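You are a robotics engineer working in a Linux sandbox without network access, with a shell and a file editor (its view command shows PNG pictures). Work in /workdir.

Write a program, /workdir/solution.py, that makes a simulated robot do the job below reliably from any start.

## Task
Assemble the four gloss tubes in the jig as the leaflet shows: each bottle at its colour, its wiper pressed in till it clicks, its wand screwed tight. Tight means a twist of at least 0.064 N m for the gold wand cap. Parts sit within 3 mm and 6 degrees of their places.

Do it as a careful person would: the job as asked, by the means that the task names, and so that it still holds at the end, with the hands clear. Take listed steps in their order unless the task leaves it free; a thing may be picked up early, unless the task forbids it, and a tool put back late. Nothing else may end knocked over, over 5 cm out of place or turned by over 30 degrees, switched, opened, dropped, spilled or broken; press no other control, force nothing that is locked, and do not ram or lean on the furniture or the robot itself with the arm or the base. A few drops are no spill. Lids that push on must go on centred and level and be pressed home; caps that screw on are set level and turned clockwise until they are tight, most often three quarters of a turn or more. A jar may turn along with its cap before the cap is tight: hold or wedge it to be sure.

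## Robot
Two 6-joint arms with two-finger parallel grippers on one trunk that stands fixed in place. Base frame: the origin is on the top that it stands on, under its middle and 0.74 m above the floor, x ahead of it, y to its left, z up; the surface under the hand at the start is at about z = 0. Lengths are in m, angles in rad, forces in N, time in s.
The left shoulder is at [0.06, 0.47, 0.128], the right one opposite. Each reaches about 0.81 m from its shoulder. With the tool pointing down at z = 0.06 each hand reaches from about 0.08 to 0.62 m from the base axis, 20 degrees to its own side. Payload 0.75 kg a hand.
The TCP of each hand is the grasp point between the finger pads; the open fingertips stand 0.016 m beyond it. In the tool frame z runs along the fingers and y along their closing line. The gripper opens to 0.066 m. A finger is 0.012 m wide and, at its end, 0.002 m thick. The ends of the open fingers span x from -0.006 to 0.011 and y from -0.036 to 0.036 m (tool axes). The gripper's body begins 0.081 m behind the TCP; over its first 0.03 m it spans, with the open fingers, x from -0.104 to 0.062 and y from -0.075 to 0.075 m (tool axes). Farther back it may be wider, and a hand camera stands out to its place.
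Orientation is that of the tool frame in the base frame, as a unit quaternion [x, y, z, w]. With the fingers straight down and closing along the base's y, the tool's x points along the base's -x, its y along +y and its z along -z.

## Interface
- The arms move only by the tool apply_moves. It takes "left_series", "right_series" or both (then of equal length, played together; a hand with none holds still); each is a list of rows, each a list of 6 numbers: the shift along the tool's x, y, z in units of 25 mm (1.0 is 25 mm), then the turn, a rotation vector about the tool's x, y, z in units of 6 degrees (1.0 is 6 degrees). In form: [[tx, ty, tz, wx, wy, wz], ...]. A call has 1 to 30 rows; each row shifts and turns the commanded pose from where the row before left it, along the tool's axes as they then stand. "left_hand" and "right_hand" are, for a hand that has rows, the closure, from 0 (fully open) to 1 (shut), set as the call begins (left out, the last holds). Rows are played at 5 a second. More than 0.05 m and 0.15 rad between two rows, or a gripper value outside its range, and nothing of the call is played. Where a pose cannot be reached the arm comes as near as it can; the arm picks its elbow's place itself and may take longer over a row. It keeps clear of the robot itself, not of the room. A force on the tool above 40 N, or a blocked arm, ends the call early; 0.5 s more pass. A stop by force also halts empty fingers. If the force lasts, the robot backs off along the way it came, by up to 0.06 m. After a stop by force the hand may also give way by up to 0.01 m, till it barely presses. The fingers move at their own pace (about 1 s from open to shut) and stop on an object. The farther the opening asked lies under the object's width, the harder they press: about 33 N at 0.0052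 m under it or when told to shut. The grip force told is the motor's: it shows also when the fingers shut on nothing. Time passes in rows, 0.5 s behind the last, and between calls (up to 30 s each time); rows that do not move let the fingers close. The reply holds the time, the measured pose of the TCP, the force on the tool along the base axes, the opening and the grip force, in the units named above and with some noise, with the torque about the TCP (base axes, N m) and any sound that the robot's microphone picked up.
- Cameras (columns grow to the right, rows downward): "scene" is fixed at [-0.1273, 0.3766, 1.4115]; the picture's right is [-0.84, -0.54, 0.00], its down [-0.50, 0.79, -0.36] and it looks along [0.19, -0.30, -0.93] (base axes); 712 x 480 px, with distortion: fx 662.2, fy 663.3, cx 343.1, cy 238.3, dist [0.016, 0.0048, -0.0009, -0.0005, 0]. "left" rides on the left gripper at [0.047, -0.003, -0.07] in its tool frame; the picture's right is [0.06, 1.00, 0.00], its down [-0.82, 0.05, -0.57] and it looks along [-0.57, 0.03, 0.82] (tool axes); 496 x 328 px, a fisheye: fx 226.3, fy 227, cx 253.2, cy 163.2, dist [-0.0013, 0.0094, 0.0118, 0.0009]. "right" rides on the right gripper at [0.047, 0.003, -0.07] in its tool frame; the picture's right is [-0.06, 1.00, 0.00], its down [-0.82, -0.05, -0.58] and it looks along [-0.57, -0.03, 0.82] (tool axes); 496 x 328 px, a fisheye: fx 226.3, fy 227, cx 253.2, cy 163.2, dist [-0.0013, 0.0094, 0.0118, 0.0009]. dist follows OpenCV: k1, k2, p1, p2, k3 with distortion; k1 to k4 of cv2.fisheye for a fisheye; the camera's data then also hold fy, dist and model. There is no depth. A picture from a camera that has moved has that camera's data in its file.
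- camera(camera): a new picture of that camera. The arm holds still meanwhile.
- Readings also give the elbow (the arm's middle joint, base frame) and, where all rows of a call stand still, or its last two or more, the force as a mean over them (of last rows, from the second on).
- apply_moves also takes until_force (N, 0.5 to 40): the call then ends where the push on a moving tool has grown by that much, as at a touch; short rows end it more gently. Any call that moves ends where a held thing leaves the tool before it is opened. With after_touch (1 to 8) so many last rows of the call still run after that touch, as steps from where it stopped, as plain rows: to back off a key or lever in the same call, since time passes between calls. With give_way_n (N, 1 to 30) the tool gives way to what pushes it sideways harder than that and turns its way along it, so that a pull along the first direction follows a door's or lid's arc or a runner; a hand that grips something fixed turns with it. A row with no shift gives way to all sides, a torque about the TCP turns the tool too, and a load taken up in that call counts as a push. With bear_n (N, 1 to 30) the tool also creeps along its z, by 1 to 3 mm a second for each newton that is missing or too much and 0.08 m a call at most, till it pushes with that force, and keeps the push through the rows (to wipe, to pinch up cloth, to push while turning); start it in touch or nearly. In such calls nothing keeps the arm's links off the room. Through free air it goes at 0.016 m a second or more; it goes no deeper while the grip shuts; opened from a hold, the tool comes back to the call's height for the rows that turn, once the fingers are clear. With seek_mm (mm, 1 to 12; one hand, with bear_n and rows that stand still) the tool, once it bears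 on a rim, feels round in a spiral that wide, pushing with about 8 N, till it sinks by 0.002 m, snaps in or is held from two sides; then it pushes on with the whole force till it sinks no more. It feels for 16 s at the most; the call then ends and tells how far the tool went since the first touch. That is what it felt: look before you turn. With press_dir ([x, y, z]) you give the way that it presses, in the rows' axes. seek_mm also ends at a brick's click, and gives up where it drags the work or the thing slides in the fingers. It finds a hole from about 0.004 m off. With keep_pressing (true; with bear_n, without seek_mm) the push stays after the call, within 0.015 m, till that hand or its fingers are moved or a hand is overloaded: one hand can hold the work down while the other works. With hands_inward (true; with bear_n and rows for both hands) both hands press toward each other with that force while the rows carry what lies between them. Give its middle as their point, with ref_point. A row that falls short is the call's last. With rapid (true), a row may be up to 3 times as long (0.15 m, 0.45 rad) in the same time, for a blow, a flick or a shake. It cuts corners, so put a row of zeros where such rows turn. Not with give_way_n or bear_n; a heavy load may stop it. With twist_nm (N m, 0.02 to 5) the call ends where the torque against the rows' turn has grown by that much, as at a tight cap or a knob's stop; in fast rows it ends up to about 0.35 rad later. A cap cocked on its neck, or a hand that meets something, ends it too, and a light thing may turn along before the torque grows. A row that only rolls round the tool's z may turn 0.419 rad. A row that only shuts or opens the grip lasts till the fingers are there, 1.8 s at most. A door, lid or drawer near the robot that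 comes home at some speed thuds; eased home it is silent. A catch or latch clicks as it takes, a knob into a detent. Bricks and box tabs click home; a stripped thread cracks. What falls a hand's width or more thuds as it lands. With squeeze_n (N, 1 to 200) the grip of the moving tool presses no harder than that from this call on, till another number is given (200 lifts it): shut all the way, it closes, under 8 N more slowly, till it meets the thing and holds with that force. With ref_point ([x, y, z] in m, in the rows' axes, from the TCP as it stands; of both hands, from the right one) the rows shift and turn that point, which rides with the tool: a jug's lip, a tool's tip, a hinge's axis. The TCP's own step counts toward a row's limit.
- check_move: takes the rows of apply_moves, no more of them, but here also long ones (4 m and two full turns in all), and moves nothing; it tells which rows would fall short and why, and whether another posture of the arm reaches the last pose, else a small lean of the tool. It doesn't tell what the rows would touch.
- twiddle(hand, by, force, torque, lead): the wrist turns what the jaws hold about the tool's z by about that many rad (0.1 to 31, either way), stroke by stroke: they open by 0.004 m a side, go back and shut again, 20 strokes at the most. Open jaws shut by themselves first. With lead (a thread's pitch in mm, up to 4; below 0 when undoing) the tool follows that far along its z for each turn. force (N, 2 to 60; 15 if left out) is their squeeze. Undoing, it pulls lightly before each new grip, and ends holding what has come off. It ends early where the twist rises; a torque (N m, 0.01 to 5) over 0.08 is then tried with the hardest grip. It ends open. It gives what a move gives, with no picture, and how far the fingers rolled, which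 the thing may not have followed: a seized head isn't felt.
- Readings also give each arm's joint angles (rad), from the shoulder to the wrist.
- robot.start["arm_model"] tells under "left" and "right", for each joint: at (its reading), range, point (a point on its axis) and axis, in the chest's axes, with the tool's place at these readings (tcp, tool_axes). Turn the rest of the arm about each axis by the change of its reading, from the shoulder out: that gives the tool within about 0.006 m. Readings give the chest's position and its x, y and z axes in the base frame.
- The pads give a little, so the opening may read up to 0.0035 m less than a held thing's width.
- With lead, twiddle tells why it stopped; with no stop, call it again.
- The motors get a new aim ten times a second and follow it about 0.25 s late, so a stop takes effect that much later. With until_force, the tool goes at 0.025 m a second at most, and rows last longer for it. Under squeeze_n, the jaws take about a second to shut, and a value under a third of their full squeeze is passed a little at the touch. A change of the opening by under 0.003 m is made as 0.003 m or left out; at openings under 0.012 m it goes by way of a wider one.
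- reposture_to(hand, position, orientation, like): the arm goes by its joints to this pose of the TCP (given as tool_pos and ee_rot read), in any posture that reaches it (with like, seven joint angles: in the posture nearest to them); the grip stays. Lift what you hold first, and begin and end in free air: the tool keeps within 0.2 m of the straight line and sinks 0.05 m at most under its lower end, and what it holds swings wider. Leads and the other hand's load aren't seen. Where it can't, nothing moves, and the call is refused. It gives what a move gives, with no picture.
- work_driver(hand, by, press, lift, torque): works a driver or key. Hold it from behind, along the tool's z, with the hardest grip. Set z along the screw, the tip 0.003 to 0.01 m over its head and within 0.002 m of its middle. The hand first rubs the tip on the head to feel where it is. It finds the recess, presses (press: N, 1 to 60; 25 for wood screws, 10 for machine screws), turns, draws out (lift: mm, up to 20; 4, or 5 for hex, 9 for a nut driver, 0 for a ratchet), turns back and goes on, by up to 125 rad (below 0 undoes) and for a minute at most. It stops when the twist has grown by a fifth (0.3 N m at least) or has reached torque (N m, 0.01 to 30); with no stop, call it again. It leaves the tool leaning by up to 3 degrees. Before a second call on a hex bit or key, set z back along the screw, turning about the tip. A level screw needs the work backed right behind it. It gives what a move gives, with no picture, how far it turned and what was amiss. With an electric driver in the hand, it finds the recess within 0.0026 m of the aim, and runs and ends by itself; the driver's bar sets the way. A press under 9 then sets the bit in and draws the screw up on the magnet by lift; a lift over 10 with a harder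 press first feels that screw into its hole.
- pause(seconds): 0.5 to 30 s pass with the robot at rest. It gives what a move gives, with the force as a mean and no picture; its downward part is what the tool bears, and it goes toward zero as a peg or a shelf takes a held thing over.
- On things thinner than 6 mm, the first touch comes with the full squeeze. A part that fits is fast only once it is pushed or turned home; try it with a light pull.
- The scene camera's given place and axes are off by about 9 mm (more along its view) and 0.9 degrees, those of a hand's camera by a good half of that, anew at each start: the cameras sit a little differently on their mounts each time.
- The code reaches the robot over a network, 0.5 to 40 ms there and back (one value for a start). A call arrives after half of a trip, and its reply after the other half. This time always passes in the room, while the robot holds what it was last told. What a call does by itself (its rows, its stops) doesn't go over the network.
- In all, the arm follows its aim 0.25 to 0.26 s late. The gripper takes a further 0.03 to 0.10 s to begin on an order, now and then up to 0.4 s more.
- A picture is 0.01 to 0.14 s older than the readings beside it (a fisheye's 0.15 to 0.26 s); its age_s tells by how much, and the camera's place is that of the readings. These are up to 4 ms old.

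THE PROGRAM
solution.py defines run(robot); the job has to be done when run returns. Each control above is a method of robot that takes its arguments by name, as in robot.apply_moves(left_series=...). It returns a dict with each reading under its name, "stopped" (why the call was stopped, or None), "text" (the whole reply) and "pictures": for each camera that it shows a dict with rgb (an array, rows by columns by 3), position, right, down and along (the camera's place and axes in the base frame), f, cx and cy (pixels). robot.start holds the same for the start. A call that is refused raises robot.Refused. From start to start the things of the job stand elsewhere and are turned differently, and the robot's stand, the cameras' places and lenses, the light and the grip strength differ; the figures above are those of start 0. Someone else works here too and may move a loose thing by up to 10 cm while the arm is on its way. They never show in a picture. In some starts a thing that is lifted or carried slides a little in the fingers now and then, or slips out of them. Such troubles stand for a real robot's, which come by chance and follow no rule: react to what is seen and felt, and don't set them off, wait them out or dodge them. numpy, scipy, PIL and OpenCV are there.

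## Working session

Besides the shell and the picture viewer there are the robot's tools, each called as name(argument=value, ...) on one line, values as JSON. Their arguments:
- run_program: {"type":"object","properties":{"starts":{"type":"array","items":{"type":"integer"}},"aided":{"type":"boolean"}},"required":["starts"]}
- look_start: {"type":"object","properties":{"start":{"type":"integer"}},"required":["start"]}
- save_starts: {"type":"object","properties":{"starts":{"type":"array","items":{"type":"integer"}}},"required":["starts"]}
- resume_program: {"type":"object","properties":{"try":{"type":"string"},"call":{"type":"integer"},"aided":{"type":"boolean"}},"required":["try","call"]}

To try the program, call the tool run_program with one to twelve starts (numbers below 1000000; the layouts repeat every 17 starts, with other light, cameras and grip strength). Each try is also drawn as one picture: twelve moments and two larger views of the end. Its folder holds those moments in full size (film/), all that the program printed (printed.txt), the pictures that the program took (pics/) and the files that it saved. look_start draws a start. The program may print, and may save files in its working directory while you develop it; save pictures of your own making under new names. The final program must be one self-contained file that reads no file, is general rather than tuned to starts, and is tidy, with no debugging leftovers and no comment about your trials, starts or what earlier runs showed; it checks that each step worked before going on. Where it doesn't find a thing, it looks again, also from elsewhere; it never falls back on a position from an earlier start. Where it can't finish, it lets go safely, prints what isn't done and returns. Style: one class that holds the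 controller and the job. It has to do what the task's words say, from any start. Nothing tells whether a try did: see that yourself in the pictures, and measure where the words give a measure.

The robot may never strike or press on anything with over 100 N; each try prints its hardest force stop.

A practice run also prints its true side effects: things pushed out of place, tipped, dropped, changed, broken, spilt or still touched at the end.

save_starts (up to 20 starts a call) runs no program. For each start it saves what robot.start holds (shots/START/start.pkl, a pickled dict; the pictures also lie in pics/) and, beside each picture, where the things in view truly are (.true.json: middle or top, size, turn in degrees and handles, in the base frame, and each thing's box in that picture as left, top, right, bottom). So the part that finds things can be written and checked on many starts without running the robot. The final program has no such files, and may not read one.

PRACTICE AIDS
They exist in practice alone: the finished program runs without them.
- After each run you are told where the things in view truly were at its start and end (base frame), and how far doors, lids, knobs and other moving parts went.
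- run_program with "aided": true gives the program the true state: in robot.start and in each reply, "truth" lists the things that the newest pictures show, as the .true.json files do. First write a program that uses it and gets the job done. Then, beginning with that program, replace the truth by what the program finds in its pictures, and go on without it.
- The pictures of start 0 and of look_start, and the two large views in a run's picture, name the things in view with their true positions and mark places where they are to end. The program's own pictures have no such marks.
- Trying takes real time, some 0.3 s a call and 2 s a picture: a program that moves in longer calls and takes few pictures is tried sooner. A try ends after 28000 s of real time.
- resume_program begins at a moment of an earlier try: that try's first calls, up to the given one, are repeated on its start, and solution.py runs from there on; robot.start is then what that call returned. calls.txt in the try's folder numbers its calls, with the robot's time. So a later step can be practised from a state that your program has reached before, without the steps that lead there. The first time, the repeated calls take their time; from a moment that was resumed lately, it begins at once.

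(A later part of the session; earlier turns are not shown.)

run_program(starts=[0,3,4,5,8,9,11,12,15,16], aided=true)

```text
start 0: the program ran to its end; ended at 1240 s after 1037 calls; force stops 0; side effects: none; picture: runs/015_start0/film.png
truly, at the start (base frame, m): capping jig middle [0.318, 0.023, 0.017], turned -90.0 degrees; pink gloss bottle middle [0.382, 0.236, 0.043], turned -86.0 degrees; red gloss bottle middle [0.236, 0.378, 0.037], turned -124.0 degrees; orange gloss bottle middle [0.121, 0.184, 0.037], turned -49.0 degrees; purple gloss bottle middle [0.378, 0.3, 0.043], turned -86.0 degrees; neck wiper middle [0.232, -0.13, 0.006], turned -175.0 degrees; gold wand cap middle [0.453, 0.038, 0.011], turned -47.0 degrees; neck wiper middle [0.213, -0.211, 0.006], turned 19.0 degrees; gold wand cap middle [0.254, -0.407, 0.011], turned -107.0 degrees; neck wiper middle [0.13, -0.359, 0.006], turned 173.0 degrees; gold wand cap middle [0.438, -0.17, 0.011], turned -150.0 degrees; neck wiper middle [0.254, -0.297, 0.006], turned -138.0 degrees; gold wand cap middle [0.448, -0.388, 0.011], turned -139.0 degrees; wand rack middle [0.338, -0.248, 0.034], turned -90.0 degrees; gloss tube leaflet middle [0.584, 0.02, 0.133], turned -87.0 degrees; black air hose middle [0.493, -0.345, 0.004]
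truly, at the end (base frame, m): capping jig middle [0.318, 0.023, 0.017], turned -90.0 degrees; pink gloss bottle middle [0.326, 0.11, 0.047], turned -91.0 degrees; red gloss bottle middle [0.326, 0.052, 0.047], turned 179.0 degrees; orange gloss bottle middle [0.326, -0.006, 0.047], turned -1.0 degrees; purple gloss bottle middle [0.326, -0.064, 0.047], turned 180.0 degrees; gold wand cap middle [0.326, -0.064, 0.061], turned 172.0 degrees; gold wand cap middle [0.326, -0.006, 0.061], turned 173.0 degrees; gold wand cap middle [0.326, 0.11, 0.061], turned 85.0 degrees; gold wand cap middle [0.326, 0.052, 0.061], turned 172.0 degrees; wand rack middle [0.338, -0.248, 0.034], turned -90.0 degrees; bottle board middle [0.347, 0.266, 0.008], turned -86.0 degrees; blue air hose middle [0.493, 0.39, 0.004]; black hose plug middle [0.471, -0.457, 0.007], turned 0.0 degrees; black air hose middle [0.493, -0.345, 0.004]; blue hose plug middle [0.471, 0.502, 0.007], turned 180.0 degrees; black hose plug middle [0.515, -0.457, 0.007], turned 0.0 degrees
Setback: the left arm was stopped on its way
Setback: the right arm was stopped on its way
Setback: the wand is not where it was
The purple tube is finished.
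The orange tube is finished.
The red tube is finished.
The pink tube is finished.

start 3: the program ran to its end; ended at 1272 s after 1104 calls; force stops 4, the hardest at 44 N; side effects: none; picture: runs/015_start3/film.png
truly, at the start (base frame, m): capping jig middle [0.268, 0.073, 0.017], turned -90.0 degrees; pink gloss bottle middle [0.383, 0.367, 0.037], turned -17.0 degrees; red gloss bottle middle [0.248, 0.468, 0.037], turned -122.0 degrees; orange gloss bottle middle [0.256, 0.291, 0.043], turned -85.0 degrees; purple gloss bottle middle [0.314, 0.36, 0.043], turned -85.0 degrees; neck wiper middle [0.164, -0.044, 0.006], turned -7.0 degrees; gold wand cap middle [0.404, 0.089, 0.012], turned 136.0 degrees; neck wiper middle [0.146, -0.172, 0.006], turned 100.0 degrees; gold wand cap middle [0.363, -0.292, 0.012], turned 128.0 degrees; neck wiper middle [0.152, -0.281, 0.006], turned -119.0 degrees; gold wand cap middle [0.366, -0.36, 0.011], turned 35.0 degrees; neck wiper middle [0.253, -0.276, 0.014], turned -90.0 degrees; gold wand cap middle [0.349, -0.131, 0.056], turned -136.0 degrees; wand rack middle [0.288, -0.198, 0.034], turned -90.0 degrees; gloss tube leaflet middle [0.534, 0.049, 0.133], turned -102.0 degrees; black air hose middle [0.443, -0.295, 0.004]
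truly, at the end (base frame, m): capping jig middle [0.268, 0.073, 0.017], turned -90.0 degrees; pink gloss bottle middle [0.276, 0.16, 0.047], turned -91.0 degrees; red gloss bottle middle [0.276, 0.102, 0.047], turned -180.0 degrees; orange gloss bottle middle [0.276, 0.044, 0.047], turned -90.0 degrees; purple gloss bottle middle [0.276, -0.014, 0.047], turned -180.0 degrees; gold wand cap middle [0.276, 0.102, 0.061], turned 60.0 degrees; gold wand cap middle [0.276, 0.16, 0.061], turned 121.0 degrees; gold wand cap middle [0.276, 0.044, 0.061], turned 89.0 degrees; neck wiper middle [0.274, -0.013, 0.088], turned -83.0 degrees; gold wand cap middle [0.348, -0.131, 0.056], turned -137.0 degrees; bottle board middle [0.284, 0.326, 0.008], turned -85.0 degrees; wand rack middle [0.286, -0.197, 0.034], turned -91.0 degrees; black hose plug middle [0.421, -0.407, 0.007], turned 0.0 degrees; blue air hose middle [0.443, 0.44, 0.004]; black air hose middle [0.443, -0.295, 0.004]; black hose plug middle [0.465, -0.407, 0.007], turned 0.0 degrees
Setback: the left arm was stopped on its way
Setback: the left arm was stopped on its way
Setback: the purple tube's wiper sat askew
Setback: the purple tube's wiper sat askew
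Setback: the purple tube's wiper sat askew
Setback: the purple tube's wiper didn't click
Setback: the purple tube's wiper didn't click
Setback: the purple tube's wiper didn't click
Setback: the purple tube's wiper didn't click
The purple tube is not finished: its wiper has not clicked home.
The orange tube is finished.
The red tube is finished.
The pink tube is finished.

start 4: the program ran to its end; ended at 2262 s after 1708 calls; force stops 4, the hardest at 44 N; side effects: none; picture: runs/015_start4/film.png
truly, at the start (base frame, m): capping jig middle [0.268, 0.073, 0.017], turned -90.0 degrees; pink gloss bottle middle [0.354, 0.208, 0.037], turned 33.0 degrees; red gloss bottle middle [0.181, 0.391, 0.037], turned 62.0 degrees; orange gloss bottle middle [0.123, 0.296, 0.037], turned -2.0 degrees; purple gloss bottle middle [0.326, 0.357, 0.043], turned -88.0 degrees; neck wiper middle [0.16, -0.066, 0.006], turned 81.0 degrees; gold wand cap middle [0.283, -0.095, 0.011], turned 157.0 degrees; neck wiper middle [0.237, -0.2, 0.014], turned -176.0 degrees; gold wand cap middle [0.307, -0.365, 0.01], turned 144.0 degrees; neck wiper middle [0.151, -0.314, 0.006], turned 133.0 degrees; gold wand cap middle [0.371, -0.161, 0.011], turned -13.0 degrees; neck wiper middle [0.154, -0.234, 0.006], turned -95.0 degrees; gold wand cap middle [0.38, -0.336, 0.011], turned -95.0 degrees; wand rack middle [0.288, -0.198, 0.034], turned -90.0 degrees; gloss tube leaflet middle [0.539, 0.032, 0.133], turned -92.0 degrees; black air hose middle [0.443, -0.295, 0.004]
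truly, at the end (base frame, m): capping jig middle [0.268, 0.073, 0.017], turned -90.0 degrees; pink gloss bottle middle [0.276, 0.16, 0.047], turned 90.0 degrees; red gloss bottle middle [0.276, 0.102, 0.047], turned 89.0 degrees; orange gloss bottle middle [0.276, 0.044, 0.047], turned -1.0 degrees; purple gloss bottle middle [0.276, -0.015, 0.047], turned -180.0 degrees; gold wand cap middle [0.276, 0.044, 0.061], turned 174.0 degrees; gold wand cap middle [0.276, 0.102, 0.061], turned -157.0 degrees; gold wand cap middle [0.364, -0.16, 0.011], turned 172.0 degrees; neck wiper middle [0.227, 0.102, 0.006], turned 110.0 degrees; gold wand cap middle [0.276, -0.015, 0.061], turned -173.0 degrees; bottle board middle [0.295, 0.324, 0.008], turned -88.0 degrees; wand rack middle [0.288, -0.198, 0.034], turned -90.0 degrees; black hose plug middle [0.421, -0.407, 0.007], turned 0.0 degrees; blue air hose middle [0.443, 0.44, 0.004]; black air hose middle [0.443, -0.295, 0.004]; black hose plug middle [0.465, -0.407, 0.007], turned 0.0 degrees
Setback: the red bottle doesn't go in
Setback: the left arm was stopped on its way
Setback: the right arm was stopped on its way
Setback: the wiper is not where it was
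Setback: no wiper can be taken where it lies
Setback: no wiper can be taken where it lies
Setback: no wiper can be taken where it lies
Setback: no wiper can be taken where it lies
Setback: no wiper can be taken where it lies
Setback: no wiper can be taken where it lies
Setback: no wiper can be taken where it lies
Setback: the orange tube's wiper sat askew
Setback: the orange tube's wiper sat askew
Setback: the orange tube's wiper sat askew
Setback: the red tube's wiper didn't click
Setback: the red tube's wiper sat askew
Setback: the red tube's wiper sat askew
Setback: the orange tube's wiper didn't click
Setback: the red tube's wiper didn't click
Setback: the red tube's wiper didn't click
Setback: the right arm was stopped on its way
The purple tube is finished.
The orange tube is finished.
The red tube is finished.
The pink tube is not finished: it has no wiper.

start 5: the program ran to its end; ended at 1286 s after 1087 calls; force stops 0; side effects: none; picture: runs/015_start5/film.png
truly, at the start (base frame, m): capping jig middle [0.218, 0.023, 0.017], turned -90.0 degrees; pink gloss bottle middle [0.331, 0.189, 0.037], turned -1.0 degrees; red gloss bottle middle [0.192, 0.301, 0.043], turned -83.0 degrees; orange gloss bottle middle [0.199, 0.238, 0.043], turned -83.0 degrees; purple gloss bottle middle [0.255, 0.309, 0.043], turned -83.0 degrees; neck wiper middle [0.133, -0.107, 0.006], turned 71.0 degrees; gold wand cap middle [0.372, -0.242, 0.011], turned 112.0 degrees; neck wiper middle [0.105, -0.231, 0.006], turned -34.0 degrees; gold wand cap middle [0.294, 0.096, 0.011], turned -30.0 degrees; neck wiper middle [0.108, -0.276, 0.006], turned -105.0 degrees; gold wand cap middle [0.1, -0.198, 0.011], turned 46.0 degrees; neck wiper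 middle [0.165, -0.301, 0.014], turned -167.0 degrees; gold wand cap middle [0.368, -0.093, 0.011], turned 30.0 degrees; gloss tube leaflet middle [0.482, 0.017, 0.133], turned -85.0 degrees; wand rack middle [0.214, -0.248, 0.034], turned -91.0 degrees; black air hose middle [0.393, -0.345, 0.004]
truly, at the end (base frame, m): capping jig middle [0.218, 0.023, 0.017], turned -90.0 degrees; pink gloss bottle middle [0.226, 0.11, 0.047], turned 0.0 degrees; red gloss bottle middle [0.226, 0.052, 0.047], turned -91.0 degrees; orange gloss bottle middle [0.226, -0.006, 0.047], turned -91.0 degrees; purple gloss bottle middle [0.226, -0.064, 0.047], turned 179.0 degrees; gold wand cap middle [0.226, 0.052, 0.061], turned -90.0 degrees; gold wand cap middle [0.226, 0.11, 0.061], turned 158.0 degrees; gold wand cap middle [0.226, -0.064, 0.061], turned 144.0 degrees; gold wand cap middle [0.226, -0.006, 0.061], turned 36.0 degrees; wand rack middle [0.214, -0.248, 0.034], turned -91.0 degrees; bottle board middle [0.227, 0.275, 0.008], turned -83.0 degrees; blue air hose middle [0.393, 0.391, 0.004]; black air hose middle [0.393, -0.345, 0.004]; black hose plug middle [0.371, -0.457, 0.007], turned 0.0 degrees; blue hose plug middle [0.371, 0.502, 0.007], turned 180.0 degrees; black hose plug middle [0.415, -0.457, 0.007], turned 0.0 degrees
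Setback: the right arm was stopped on its way
Setback: the wand is not where it was
Setback: the right arm was stopped on its way
The purple tube is finished.
The orange tube is finished.
The red tube is finished.
The pink tube is finished.

start 8: the program ran to its end; ended at 1357 s after 1123 calls; force stops 1, the hardest at 50 N; side effects: none; picture: runs/015_start8/film.png
truly, at the start (base frame, m): capping jig middle [0.268, 0.073, 0.017], turned -90.0 degrees; pink gloss bottle middle [0.372, 0.205, 0.037], turned -28.0 degrees; red gloss bottle middle [0.243, 0.342, 0.043], turned -79.0 degrees; orange gloss bottle middle [0.255, 0.279, 0.043], turned -79.0 degrees; purple gloss bottle middle [0.306, 0.354, 0.043], turned -79.0 degrees; neck wiper middle [0.153, -0.05, 0.006], turned -153.0 degrees; gold wand cap middle [0.405, -0.131, 0.011], turned -120.0 degrees; neck wiper middle [0.124, -0.318, 0.006], turned 58.0 degrees; gold wand cap middle [0.319, -0.313, 0.011], turned 89.0 degrees; neck wiper middle [0.154, -0.242, 0.006], turned -12.0 degrees; gold wand cap middle [0.379, 0.115, 0.01], turned 17.0 degrees; neck wiper middle [0.216, -0.276, 0.006], turned 87.0 degrees; gold wand cap middle [0.418, -0.053, 0.01], turned -82.0 degrees; wand rack middle [0.288, -0.198, 0.034], turned -90.0 degrees; bottle board middle [0.281, 0.316, 0.008], turned -79.0 degrees; gloss tube leaflet middle [0.538, 0.087, 0.133], turned -85.0 degrees
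truly, at the end (base frame, m): capping jig middle [0.268, 0.073, 0.017], turned -90.0 degrees; pink gloss bottle middle [0.276, 0.16, 0.047], turned -91.0 degrees; red gloss bottle middle [0.276, 0.102, 0.047], turned -91.0 degrees; orange gloss bottle middle [0.276, 0.044, 0.047], turned -91.0 degrees; purple gloss bottle middle [0.276, -0.014, 0.047], turned -91.0 degrees; gold wand cap middle [0.276, 0.044, 0.061], turned -54.0 degrees; gold wand cap middle [0.276, 0.16, 0.061], turned -173.0 degrees; gold wand cap middle [0.276, 0.102, 0.061], turned 63.0 degrees; gold wand cap middle [0.276, -0.014, 0.061], turned 152.0 degrees; bottle board middle [0.278, 0.318, 0.008], turned -79.0 degrees; wand rack middle [0.288, -0.195, 0.034], turned -91.0 degrees; black hose plug middle [0.421, -0.407, 0.007], turned 0.0 degrees; blue air hose middle [0.443, 0.441, 0.004]; black air hose middle [0.443, -0.295, 0.004]; black hose plug middle [0.465, -0.407, 0.007], turned 0.0 degrees; blue hose plug middle [0.421, 0.552, 0.007], turned 180.0 degrees
Setback: the left arm was stopped on its way
Setback: the right arm was stopped on its way
Setback: the purple tube's wiper sat askew
Setback: the fingers met something beside the wand
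Setback: the right arm was stopped
Setback: the right arm was stopped on its way
The purple tube is finished.
The orange tube is finished.
The red tube is finished.
The pink tube is finished.

start 9: the program ran to its end; ended at 1535 s after 1195 calls; force stops 0; side effects: none; picture: runs/015_start9/film.png
truly, at the start (base frame, m): capping jig middle [0.168, 0.073, 0.017], turned -90.0 degrees; pink gloss bottle middle [0.22, 0.28, 0.043], turned -90.0 degrees; red gloss bottle middle [-0.038, 0.302, 0.037], turned 1.0 degrees; orange gloss bottle middle [0.053, 0.178, 0.037], turned -14.0 degrees; purple gloss bottle middle [0.22, 0.344, 0.043], turned -90.0 degrees; neck wiper middle [0.182, -0.149, 0.014], turned 81.0 degrees; gold wand cap middle [0.163, -0.257, 0.019], turned 144.0 degrees; neck wiper middle [0.087, -0.291, 0.006], turned 141.0 degrees; gold wand cap middle [0.284, -0.312, 0.011], turned -129.0 degrees; neck wiper middle [0.119, -0.333, 0.006], turned -160.0 degrees; gold wand cap middle [0.294, -0.1, 0.011], turned -28.0 degrees; neck wiper middle [0.019, -0.282, 0.006], turned -144.0 degrees; gold wand cap middle [0.317, -0.194, 0.011], turned 74.0 degrees; blue air hose middle [0.428, 0.44, 0.004]; black hose plug middle [0.321, -0.407, 0.007], turned 0.0 degrees; blue air hose middle [0.343, 0.44, 0.004]
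truly, at the end (base frame, m): capping jig middle [0.168, 0.073, 0.017], turned -90.0 degrees; pink gloss bottle middle [0.176, 0.16, 0.047], turned -90.0 degrees; red gloss bottle middle [0.176, 0.102, 0.047], turned -1.0 degrees; orange gloss bottle middle [0.176, 0.044, 0.047], turned -1.0 degrees; purple gloss bottle middle [0.176, -0.014, 0.047], turned 179.0 degrees; gold wand cap middle [0.176, 0.16, 0.061], turned -173.0 degrees; gold wand cap middle [0.176, 0.102, 0.061], turned 18.0 degrees; gold wand cap middle [0.176, 0.044, 0.061], turned 10.0 degrees; gold wand cap middle [0.176, -0.014, 0.061], turned 52.0 degrees; black hose plug middle [0.321, -0.407, 0.007], turned 0.0 degrees; bottle board middle [0.188, 0.312, 0.008], turned -90.0 degrees; black air hose middle [0.343, -0.295, 0.004]; blue air hose middle [0.343, 0.44, 0.004]; black hose plug middle [0.365, -0.407, 0.007], turned 0.0 degrees; wand rack middle [0.176, -0.2, 0.034], turned -88.0 degrees; black hose plug middle [0.406, -0.407, 0.007], turned 0.0 degrees
Setback: the jig is not where it was
Setback: the right arm was stopped on its way
Setback: the left arm was stopped on its way
Setback: the wand has slid in the fingers
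Setback: the wand doesn't go in
The purple tube is finished.
The orange tube is finished.
The red tube is finished.
The pink tube is finished.

start 11: the program ran to its end; ended at 1493 s after 1085 calls; force stops 0; side effects: none; picture: runs/015_start11/film.png
truly, at the start (base frame, m): capping jig middle [0.168, 0.073, 0.017], turned -90.0 degrees; pink gloss bottle middle [0.223, 0.282, 0.043], turned -87.0 degrees; red gloss bottle middle [-0.056, 0.32, 0.037], turned -115.0 degrees; orange gloss bottle middle [0.069, 0.208, 0.037], turned 131.0 degrees; purple gloss bottle middle [0.219, 0.346, 0.043], turned -87.0 degrees; neck wiper middle [0.07, -0.051, 0.006], turned 44.0 degrees; gold wand cap middle [0.111, 0.175, 0.01], turned 47.0 degrees; neck wiper middle [0.153, -0.172, 0.014], turned -90.0 degrees; gold wand cap middle [0.34, -0.247, 0.011], turned 28.0 degrees; neck wiper middle [0.068, -0.185, 0.006], turned 71.0 degrees; gold wand cap middle [0.087, -0.11, 0.01], turned -12.0 degrees; neck wiper middle [0.064, -0.294, 0.006], turned -155.0 degrees; gold wand cap middle [0.214, -0.352, 0.01], turned -4.0 degrees; gloss tube leaflet middle [0.431, 0.089, 0.133], turned -85.0 degrees; black air hose middle [0.343, -0.295, 0.004]; wand rack middle [0.188, -0.198, 0.034], turned -90.0 degrees
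truly, at the end (base frame, m): capping jig middle [0.168, 0.073, 0.017], turned -90.0 degrees; pink gloss bottle middle [0.176, 0.16, 0.047], turned -90.0 degrees; red gloss bottle middle [0.176, 0.102, 0.047], turned -91.0 degrees; orange gloss bottle middle [0.176, 0.044, 0.047], turned 179.0 degrees; purple gloss bottle middle [0.176, -0.014, 0.047], turned -91.0 degrees; gold wand cap middle [0.176, 0.102, 0.061], turned 144.0 degrees; gold wand cap middle [0.176, -0.014, 0.061], turned -159.0 degrees; gold wand cap middle [0.087, -0.109, 0.011], turned 77.0 degrees; neck wiper middle [0.114, -0.106, 0.006], turned 7.0 degrees; gold wand cap middle [0.176, 0.044, 0.061], turned -47.0 degrees; bottle board middle [0.188, 0.312, 0.008], turned -86.0 degrees; black hose plug middle [0.321, -0.407, 0.007], turned 0.0 degrees; blue air hose middle [0.343, 0.441, 0.004]; black air hose middle [0.343, -0.295, 0.004]; black hose plug middle [0.365, -0.407, 0.007], turned 0.0 degrees; wand rack middle [0.188, -0.199, 0.034], turned -90.0 degrees
Setback: the orange bottle is not where it was
Setback: the right arm was stopped on its way
Setback: no wiper can be taken where it lies
Setback: no wiper can be taken where it lies
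Setback: no wiper can be taken where it lies
Setback: no wiper can be taken where it lies
Setback: no wiper can be taken where it lies
Setback: no wiper can be taken where it lies
Setback: no wiper can be taken where it lies
Setback: the wand is not where it was
The purple tube is finished.
The orange tube is finished.
The red tube is finished.
The pink tube is not finished: it has no wiper.

start 12: the program ran to its end; ended at 1266 s after 1049 calls; force stops 1, the hardest at 55 N; side effects: none; picture: runs/015_start12/film.png
truly, at the start (base frame, m): capping jig middle [0.268, 0.023, 0.017], turned -90.0 degrees; pink gloss bottle middle [0.347, 0.118, 0.037], turned 178.0 degrees; red gloss bottle middle [0.256, 0.294, 0.043], turned -90.0 degrees; orange gloss bottle middle [0.145, 0.072, 0.037], turned 76.0 degrees; purple gloss bottle middle [0.32, 0.294, 0.043], turned -90.0 degrees; neck wiper middle [0.278, -0.201, 0.014], turned 88.0 degrees; gold wand cap middle [0.274, -0.116, 0.011], turned 99.0 degrees; neck wiper middle [0.236, -0.258, 0.014], turned 34.0 degrees; gold wand cap middle [0.356, -0.314, 0.011], turned -6.0 degrees; neck wiper middle [0.18, -0.279, 0.006], turned -133.0 degrees; gold wand cap middle [0.352, -0.379, 0.01], turned 18.0 degrees; neck wiper middle [0.264, -0.338, 0.014], turned 77.0 degrees; gold wand cap middle [0.182, -0.161, 0.01], turned -128.0 degrees; wand rack middle [0.288, -0.248, 0.034], turned -90.0 degrees; gloss tube leaflet middle [0.527, 0.003, 0.133], turned -105.0 degrees; bottle board middle [0.288, 0.262, 0.008], turned -90.0 degrees
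truly, at the end (base frame, m): capping jig middle [0.268, 0.023, 0.017], turned -90.0 degrees; pink gloss bottle middle [0.276, 0.11, 0.047], turned 179.0 degrees; red gloss bottle middle [0.276, 0.052, 0.047], turned -91.0 degrees; orange gloss bottle middle [0.276, -0.006, 0.047], turned 90.0 degrees; purple gloss bottle middle [0.276, -0.064, 0.047], turned 179.0 degrees; gold wand cap middle [0.276, 0.052, 0.061], turned 97.0 degrees; gold wand cap middle [0.276, 0.11, 0.061], turned -114.0 degrees; gold wand cap middle [0.276, -0.006, 0.061], turned -135.0 degrees; gold wand cap middle [0.276, -0.064, 0.061], turned 170.0 degrees; wand rack middle [0.287, -0.248, 0.034], turned -90.0 degrees; bottle board middle [0.287, 0.263, 0.008], turned -90.0 degrees; blue air hose middle [0.443, 0.391, 0.004]; black air hose middle [0.443, -0.345, 0.004]; black hose plug middle [0.421, -0.457, 0.007], turned 0.0 degrees; blue hose plug middle [0.421, 0.502, 0.007], turned 180.0 degrees; black hose plug middle [0.465, -0.457, 0.007], turned 0.0 degrees
Setback: the right arm was stopped on its way
Setback: the red tube's wiper sat askew
Setback: the right arm was stopped
The purple tube is finished.
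The orange tube is finished.
The red tube is finished.
The pink tube is finished.

start 15: the program ran to its end; ended at 1698 s after 1279 calls; force stops 0; side effects: none; picture: runs/015_start15/film.png
truly, at the start (base frame, m): capping jig middle [0.218, 0.023, 0.017], turned -90.0 degrees; pink gloss bottle middle [0.319, 0.192, 0.037], turned -113.0 degrees; red gloss bottle middle [0.183, 0.297, 0.043], turned -83.0 degrees; orange gloss bottle middle [0.191, 0.234, 0.043], turned -83.0 degrees; purple gloss bottle middle [0.247, 0.305, 0.043], turned -83.0 degrees; neck wiper middle [0.146, -0.174, 0.006], turned -155.0 degrees; gold wand cap middle [0.304, 0.05, 0.01], turned 83.0 degrees; neck wiper middle [0.208, -0.205, 0.014], turned -134.0 degrees; gold wand cap middle [0.248, -0.164, 0.018], turned 72.0 degrees; neck wiper middle [0.111, -0.216, 0.006], turned -161.0 degrees; gold wand cap middle [0.232, -0.352, 0.011], turned -129.0 degrees; neck wiper middle [0.085, -0.349, 0.006], turned -102.0 degrees; gold wand cap middle [0.311, -0.336, 0.011], turned 150.0 degrees; gloss tube leaflet middle [0.494, 0.037, 0.133], turned -87.0 degrees; wand rack middle [0.238, -0.248, 0.034], turned -90.0 degrees; bottle board middle [0.219, 0.269, 0.008], turned -83.0 degrees
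truly, at the end (base frame, m): capping jig middle [0.218, 0.023, 0.017], turned -90.0 degrees; pink gloss bottle middle [0.226, 0.11, 0.047], turned -90.0 degrees; red gloss bottle middle [0.226, 0.052, 0.047], turned -90.0 degrees; orange gloss bottle middle [0.226, -0.006, 0.047], turned -91.0 degrees; purple gloss bottle middle [0.226, -0.064, 0.047], turned 179.0 degrees; gold wand cap middle [0.226, -0.006, 0.061], turned -9.0 degrees; gold wand cap middle [0.248, -0.164, 0.018], turned 72.0 degrees; neck wiper middle [0.219, -0.031, 0.04], turned 48.0 degrees; gold wand cap middle [0.226, -0.064, 0.061], turned -167.0 degrees; gold wand cap middle [0.226, 0.052, 0.061], turned -101.0 degrees; wand rack middle [0.238, -0.248, 0.034], turned -90.0 degrees; bottle board middle [0.218, 0.271, 0.008], turned -84.0 degrees; blue air hose middle [0.393, 0.391, 0.004]; black air hose middle [0.393, -0.345, 0.004]; black hose plug middle [0.371, -0.457, 0.007], turned 0.0 degrees; black hose plug middle [0.415, -0.457, 0.007], turned 0.0 degrees
Setback: the jig is not where it was
Setback: the right arm was stopped on its way
Setback: the wiper is not where it was
Setback: no wiper is in sight
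Setback: the wiper is not where it was
Setback: no wiper is in sight
Setback: no wiper is in sight
Setback: there is no room to take the wiper
Setback: no wiper can be taken where it lies
Setback: there is no room to take the wiper
Setback: the right arm was stopped on its way
The purple tube is finished.
The orange tube is finished.
The red tube is finished.
The pink tube is not finished: it has no wiper.

start 16: the program ran to its end; ended at 467 s after 350 calls; force stops 0; side effects: gloss red is still touched; picture: runs/015_start16/film.png
truly, at the start (base frame, m): capping jig middle [0.268, 0.073, 0.017], turned -90.0 degrees; pink gloss bottle middle [0.364, 0.163, 0.037], turned 87.0 degrees; red gloss bottle middle [0.159, 0.359, 0.037], turned 19.0 degrees; orange gloss bottle middle [0.119, 0.154, 0.037], turned -103.0 degrees; purple gloss bottle middle [0.322, 0.348, 0.043], turned -93.0 degrees; neck wiper middle [0.26, -0.145, 0.014], turned -109.0 degrees; gold wand cap middle [0.228, -0.115, 0.015], turned 169.0 degrees; neck wiper middle [0.123, -0.289, 0.006], turned -116.0 degrees; gold wand cap middle [0.27, -0.07, 0.01], turned 173.0 degrees; neck wiper middle [0.182, -0.215, 0.006], turned -85.0 degrees; gold wand cap middle [0.36, 0.074, 0.01], turned -113.0 degrees; neck wiper middle [0.167, -0.274, 0.006], turned 77.0 degrees; gold wand cap middle [0.297, -0.32, 0.019], turned -167.0 degrees; wand rack middle [0.288, -0.198, 0.034], turned -90.0 degrees; gloss tube leaflet middle [0.528, 0.048, 0.133], turned -89.0 degrees; black air hose middle [0.443, -0.295, 0.004]
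truly, at the end (base frame, m): capping jig middle [0.268, 0.073, 0.017], turned -90.0 degrees; pink gloss bottle middle [0.364, 0.163, 0.037], turned 87.0 degrees; red gloss bottle middle [0.286, 0.35, 0.233], turned 65.0 degrees; orange gloss bottle middle [0.276, 0.044, 0.047], turned -90.0 degrees; purple gloss bottle middle [0.276, -0.014, 0.047], turned -180.0 degrees; neck wiper middle [0.26, -0.145, 0.014], turned -109.0 degrees; gold wand cap middle [0.228, -0.115, 0.015], turned 169.0 degrees; neck wiper middle [0.123, -0.289, 0.006], turned -116.0 degrees; gold wand cap middle [0.27, -0.07, 0.01], turned 173.0 degrees; neck wiper middle [0.182, -0.215, 0.006], turned -85.0 degrees; gold wand cap middle [0.372, 0.069, 0.011], turned -23.0 degrees; neck wiper middle [0.167, -0.274, 0.006], turned 77.0 degrees; gold wand cap middle [0.297, -0.32, 0.019], turned -167.0 degrees; bottle board middle [0.289, 0.318, 0.008], turned -92.0 degrees; wand rack middle [0.288, -0.198, 0.034], turned -90.0 degrees; black hose plug middle [0.421, -0.407, 0.007], turned 0.0 degrees
Setback: the left arm was stopped on its way
Setback: the orange bottle is not where it was
Setback: the red bottle is not where it was
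Setback: no red bottle can be taken where it lies
Setback: the red bottle has slid in the fingers
Setback: there is no place to set the red bottle down
Setback: there is no place to set the red bottle down
Setback: there is no place to set the red bottle down
Setback: there is no place to set the red bottle down
Setback: there is no place to set the red bottle down
Setback: there is no place to set the red bottle down
Setback: there is no place to set the red bottle down
Setback: there is no place to set the red bottle down
Setback: there is no place to set the red bottle down
Setback: there is no place to set the red bottle down
Setback: there is no place to set the red bottle down
Setback: there is no place to set the red bottle down
Setback: there is no place to set the red bottle down
Setback: there is no place to set the red bottle down
Setback: there is no place to set the red bottle down
Setback: there is no place to set the red bottle down
Setback: there is no place to set the red bottle down
Setback: there is no place to set the red bottle down
Setback: there is no place to set the red bottle down
Setback: there is no place to set the red bottle down
Setback: there is no place to set the red bottle down
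Setback: there is no place to set the red bottle down
Setback: there is no place to set the red bottle down
Setback: there is no place to set the red bottle down
Setback: there is no place to set the red bottle down
Setback: there is no place to set the red bottle down
The purple tube is not finished: it has no wiper.
The orange tube is not finished: it has no wiper.
The red tube is not finished: its bottle is not in the jig.
The pink tube is not finished: its bottle is not in the jig.
```

```bash
cd /workdir && ls && wc -l src/* && cat build.sh
```

```text
an1.py
an2.py
an3.py
an4.py
build.sh
calib.pkl
cam.py
core.py
ctl.py
data.py
dev.py
dev_old.py
e2.py
e3.py
e4.py
ed.py
explib.py
fake.py
finger.pkl
fingerfit.py
fk2.py
j0.py
j1.py
jigfit.py
kin.py
lg.sh
mem.txt
mk.sh
p1.py
p2.py
p3.py
pics
rp.py
runs
s1.py
shots
solution.py
src
src_014
src_old
start0
t1.py
t10.py
t11.py
t12.py
t13.py
t14.py
t15.py
t2.py
t3.py
t4.py
t5.py
t6.py
t7.py
t8.py
t9.py
truth.py
u1.py
u2.py
u3.py
u4.py
u5.py
u6.py
u7.py
u8.py
util.py
v1.py
v2.py
v3.py
v4.py
v5.py
v6.py
v7.py
v8.py
v9.py
viz
vz.py
w1.py
w2.py
w3.py
w4.py
w5.py
w6.py
w7.py
x1.py
x10.py
x11.py
x12.py
x2.py
x3.py
x4.py
x5.py
x6.py
x7.py
x8.py
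x9.py
   23 src/00_head.py
  169 src/10_geom.py
  189 src/20_world.py
  268 src/30_vision.py
  321 src/50_motion.py
  219 src/60_seeing.py
  370 src/70_job.py
 1559 total
#!/bin/bash
cd /workdir; cat src/*.py > core.py
if [ -n "$1" ]; then cat core.py dev.py "$@" > solution.py; else cp core.py solution.py; fi
```

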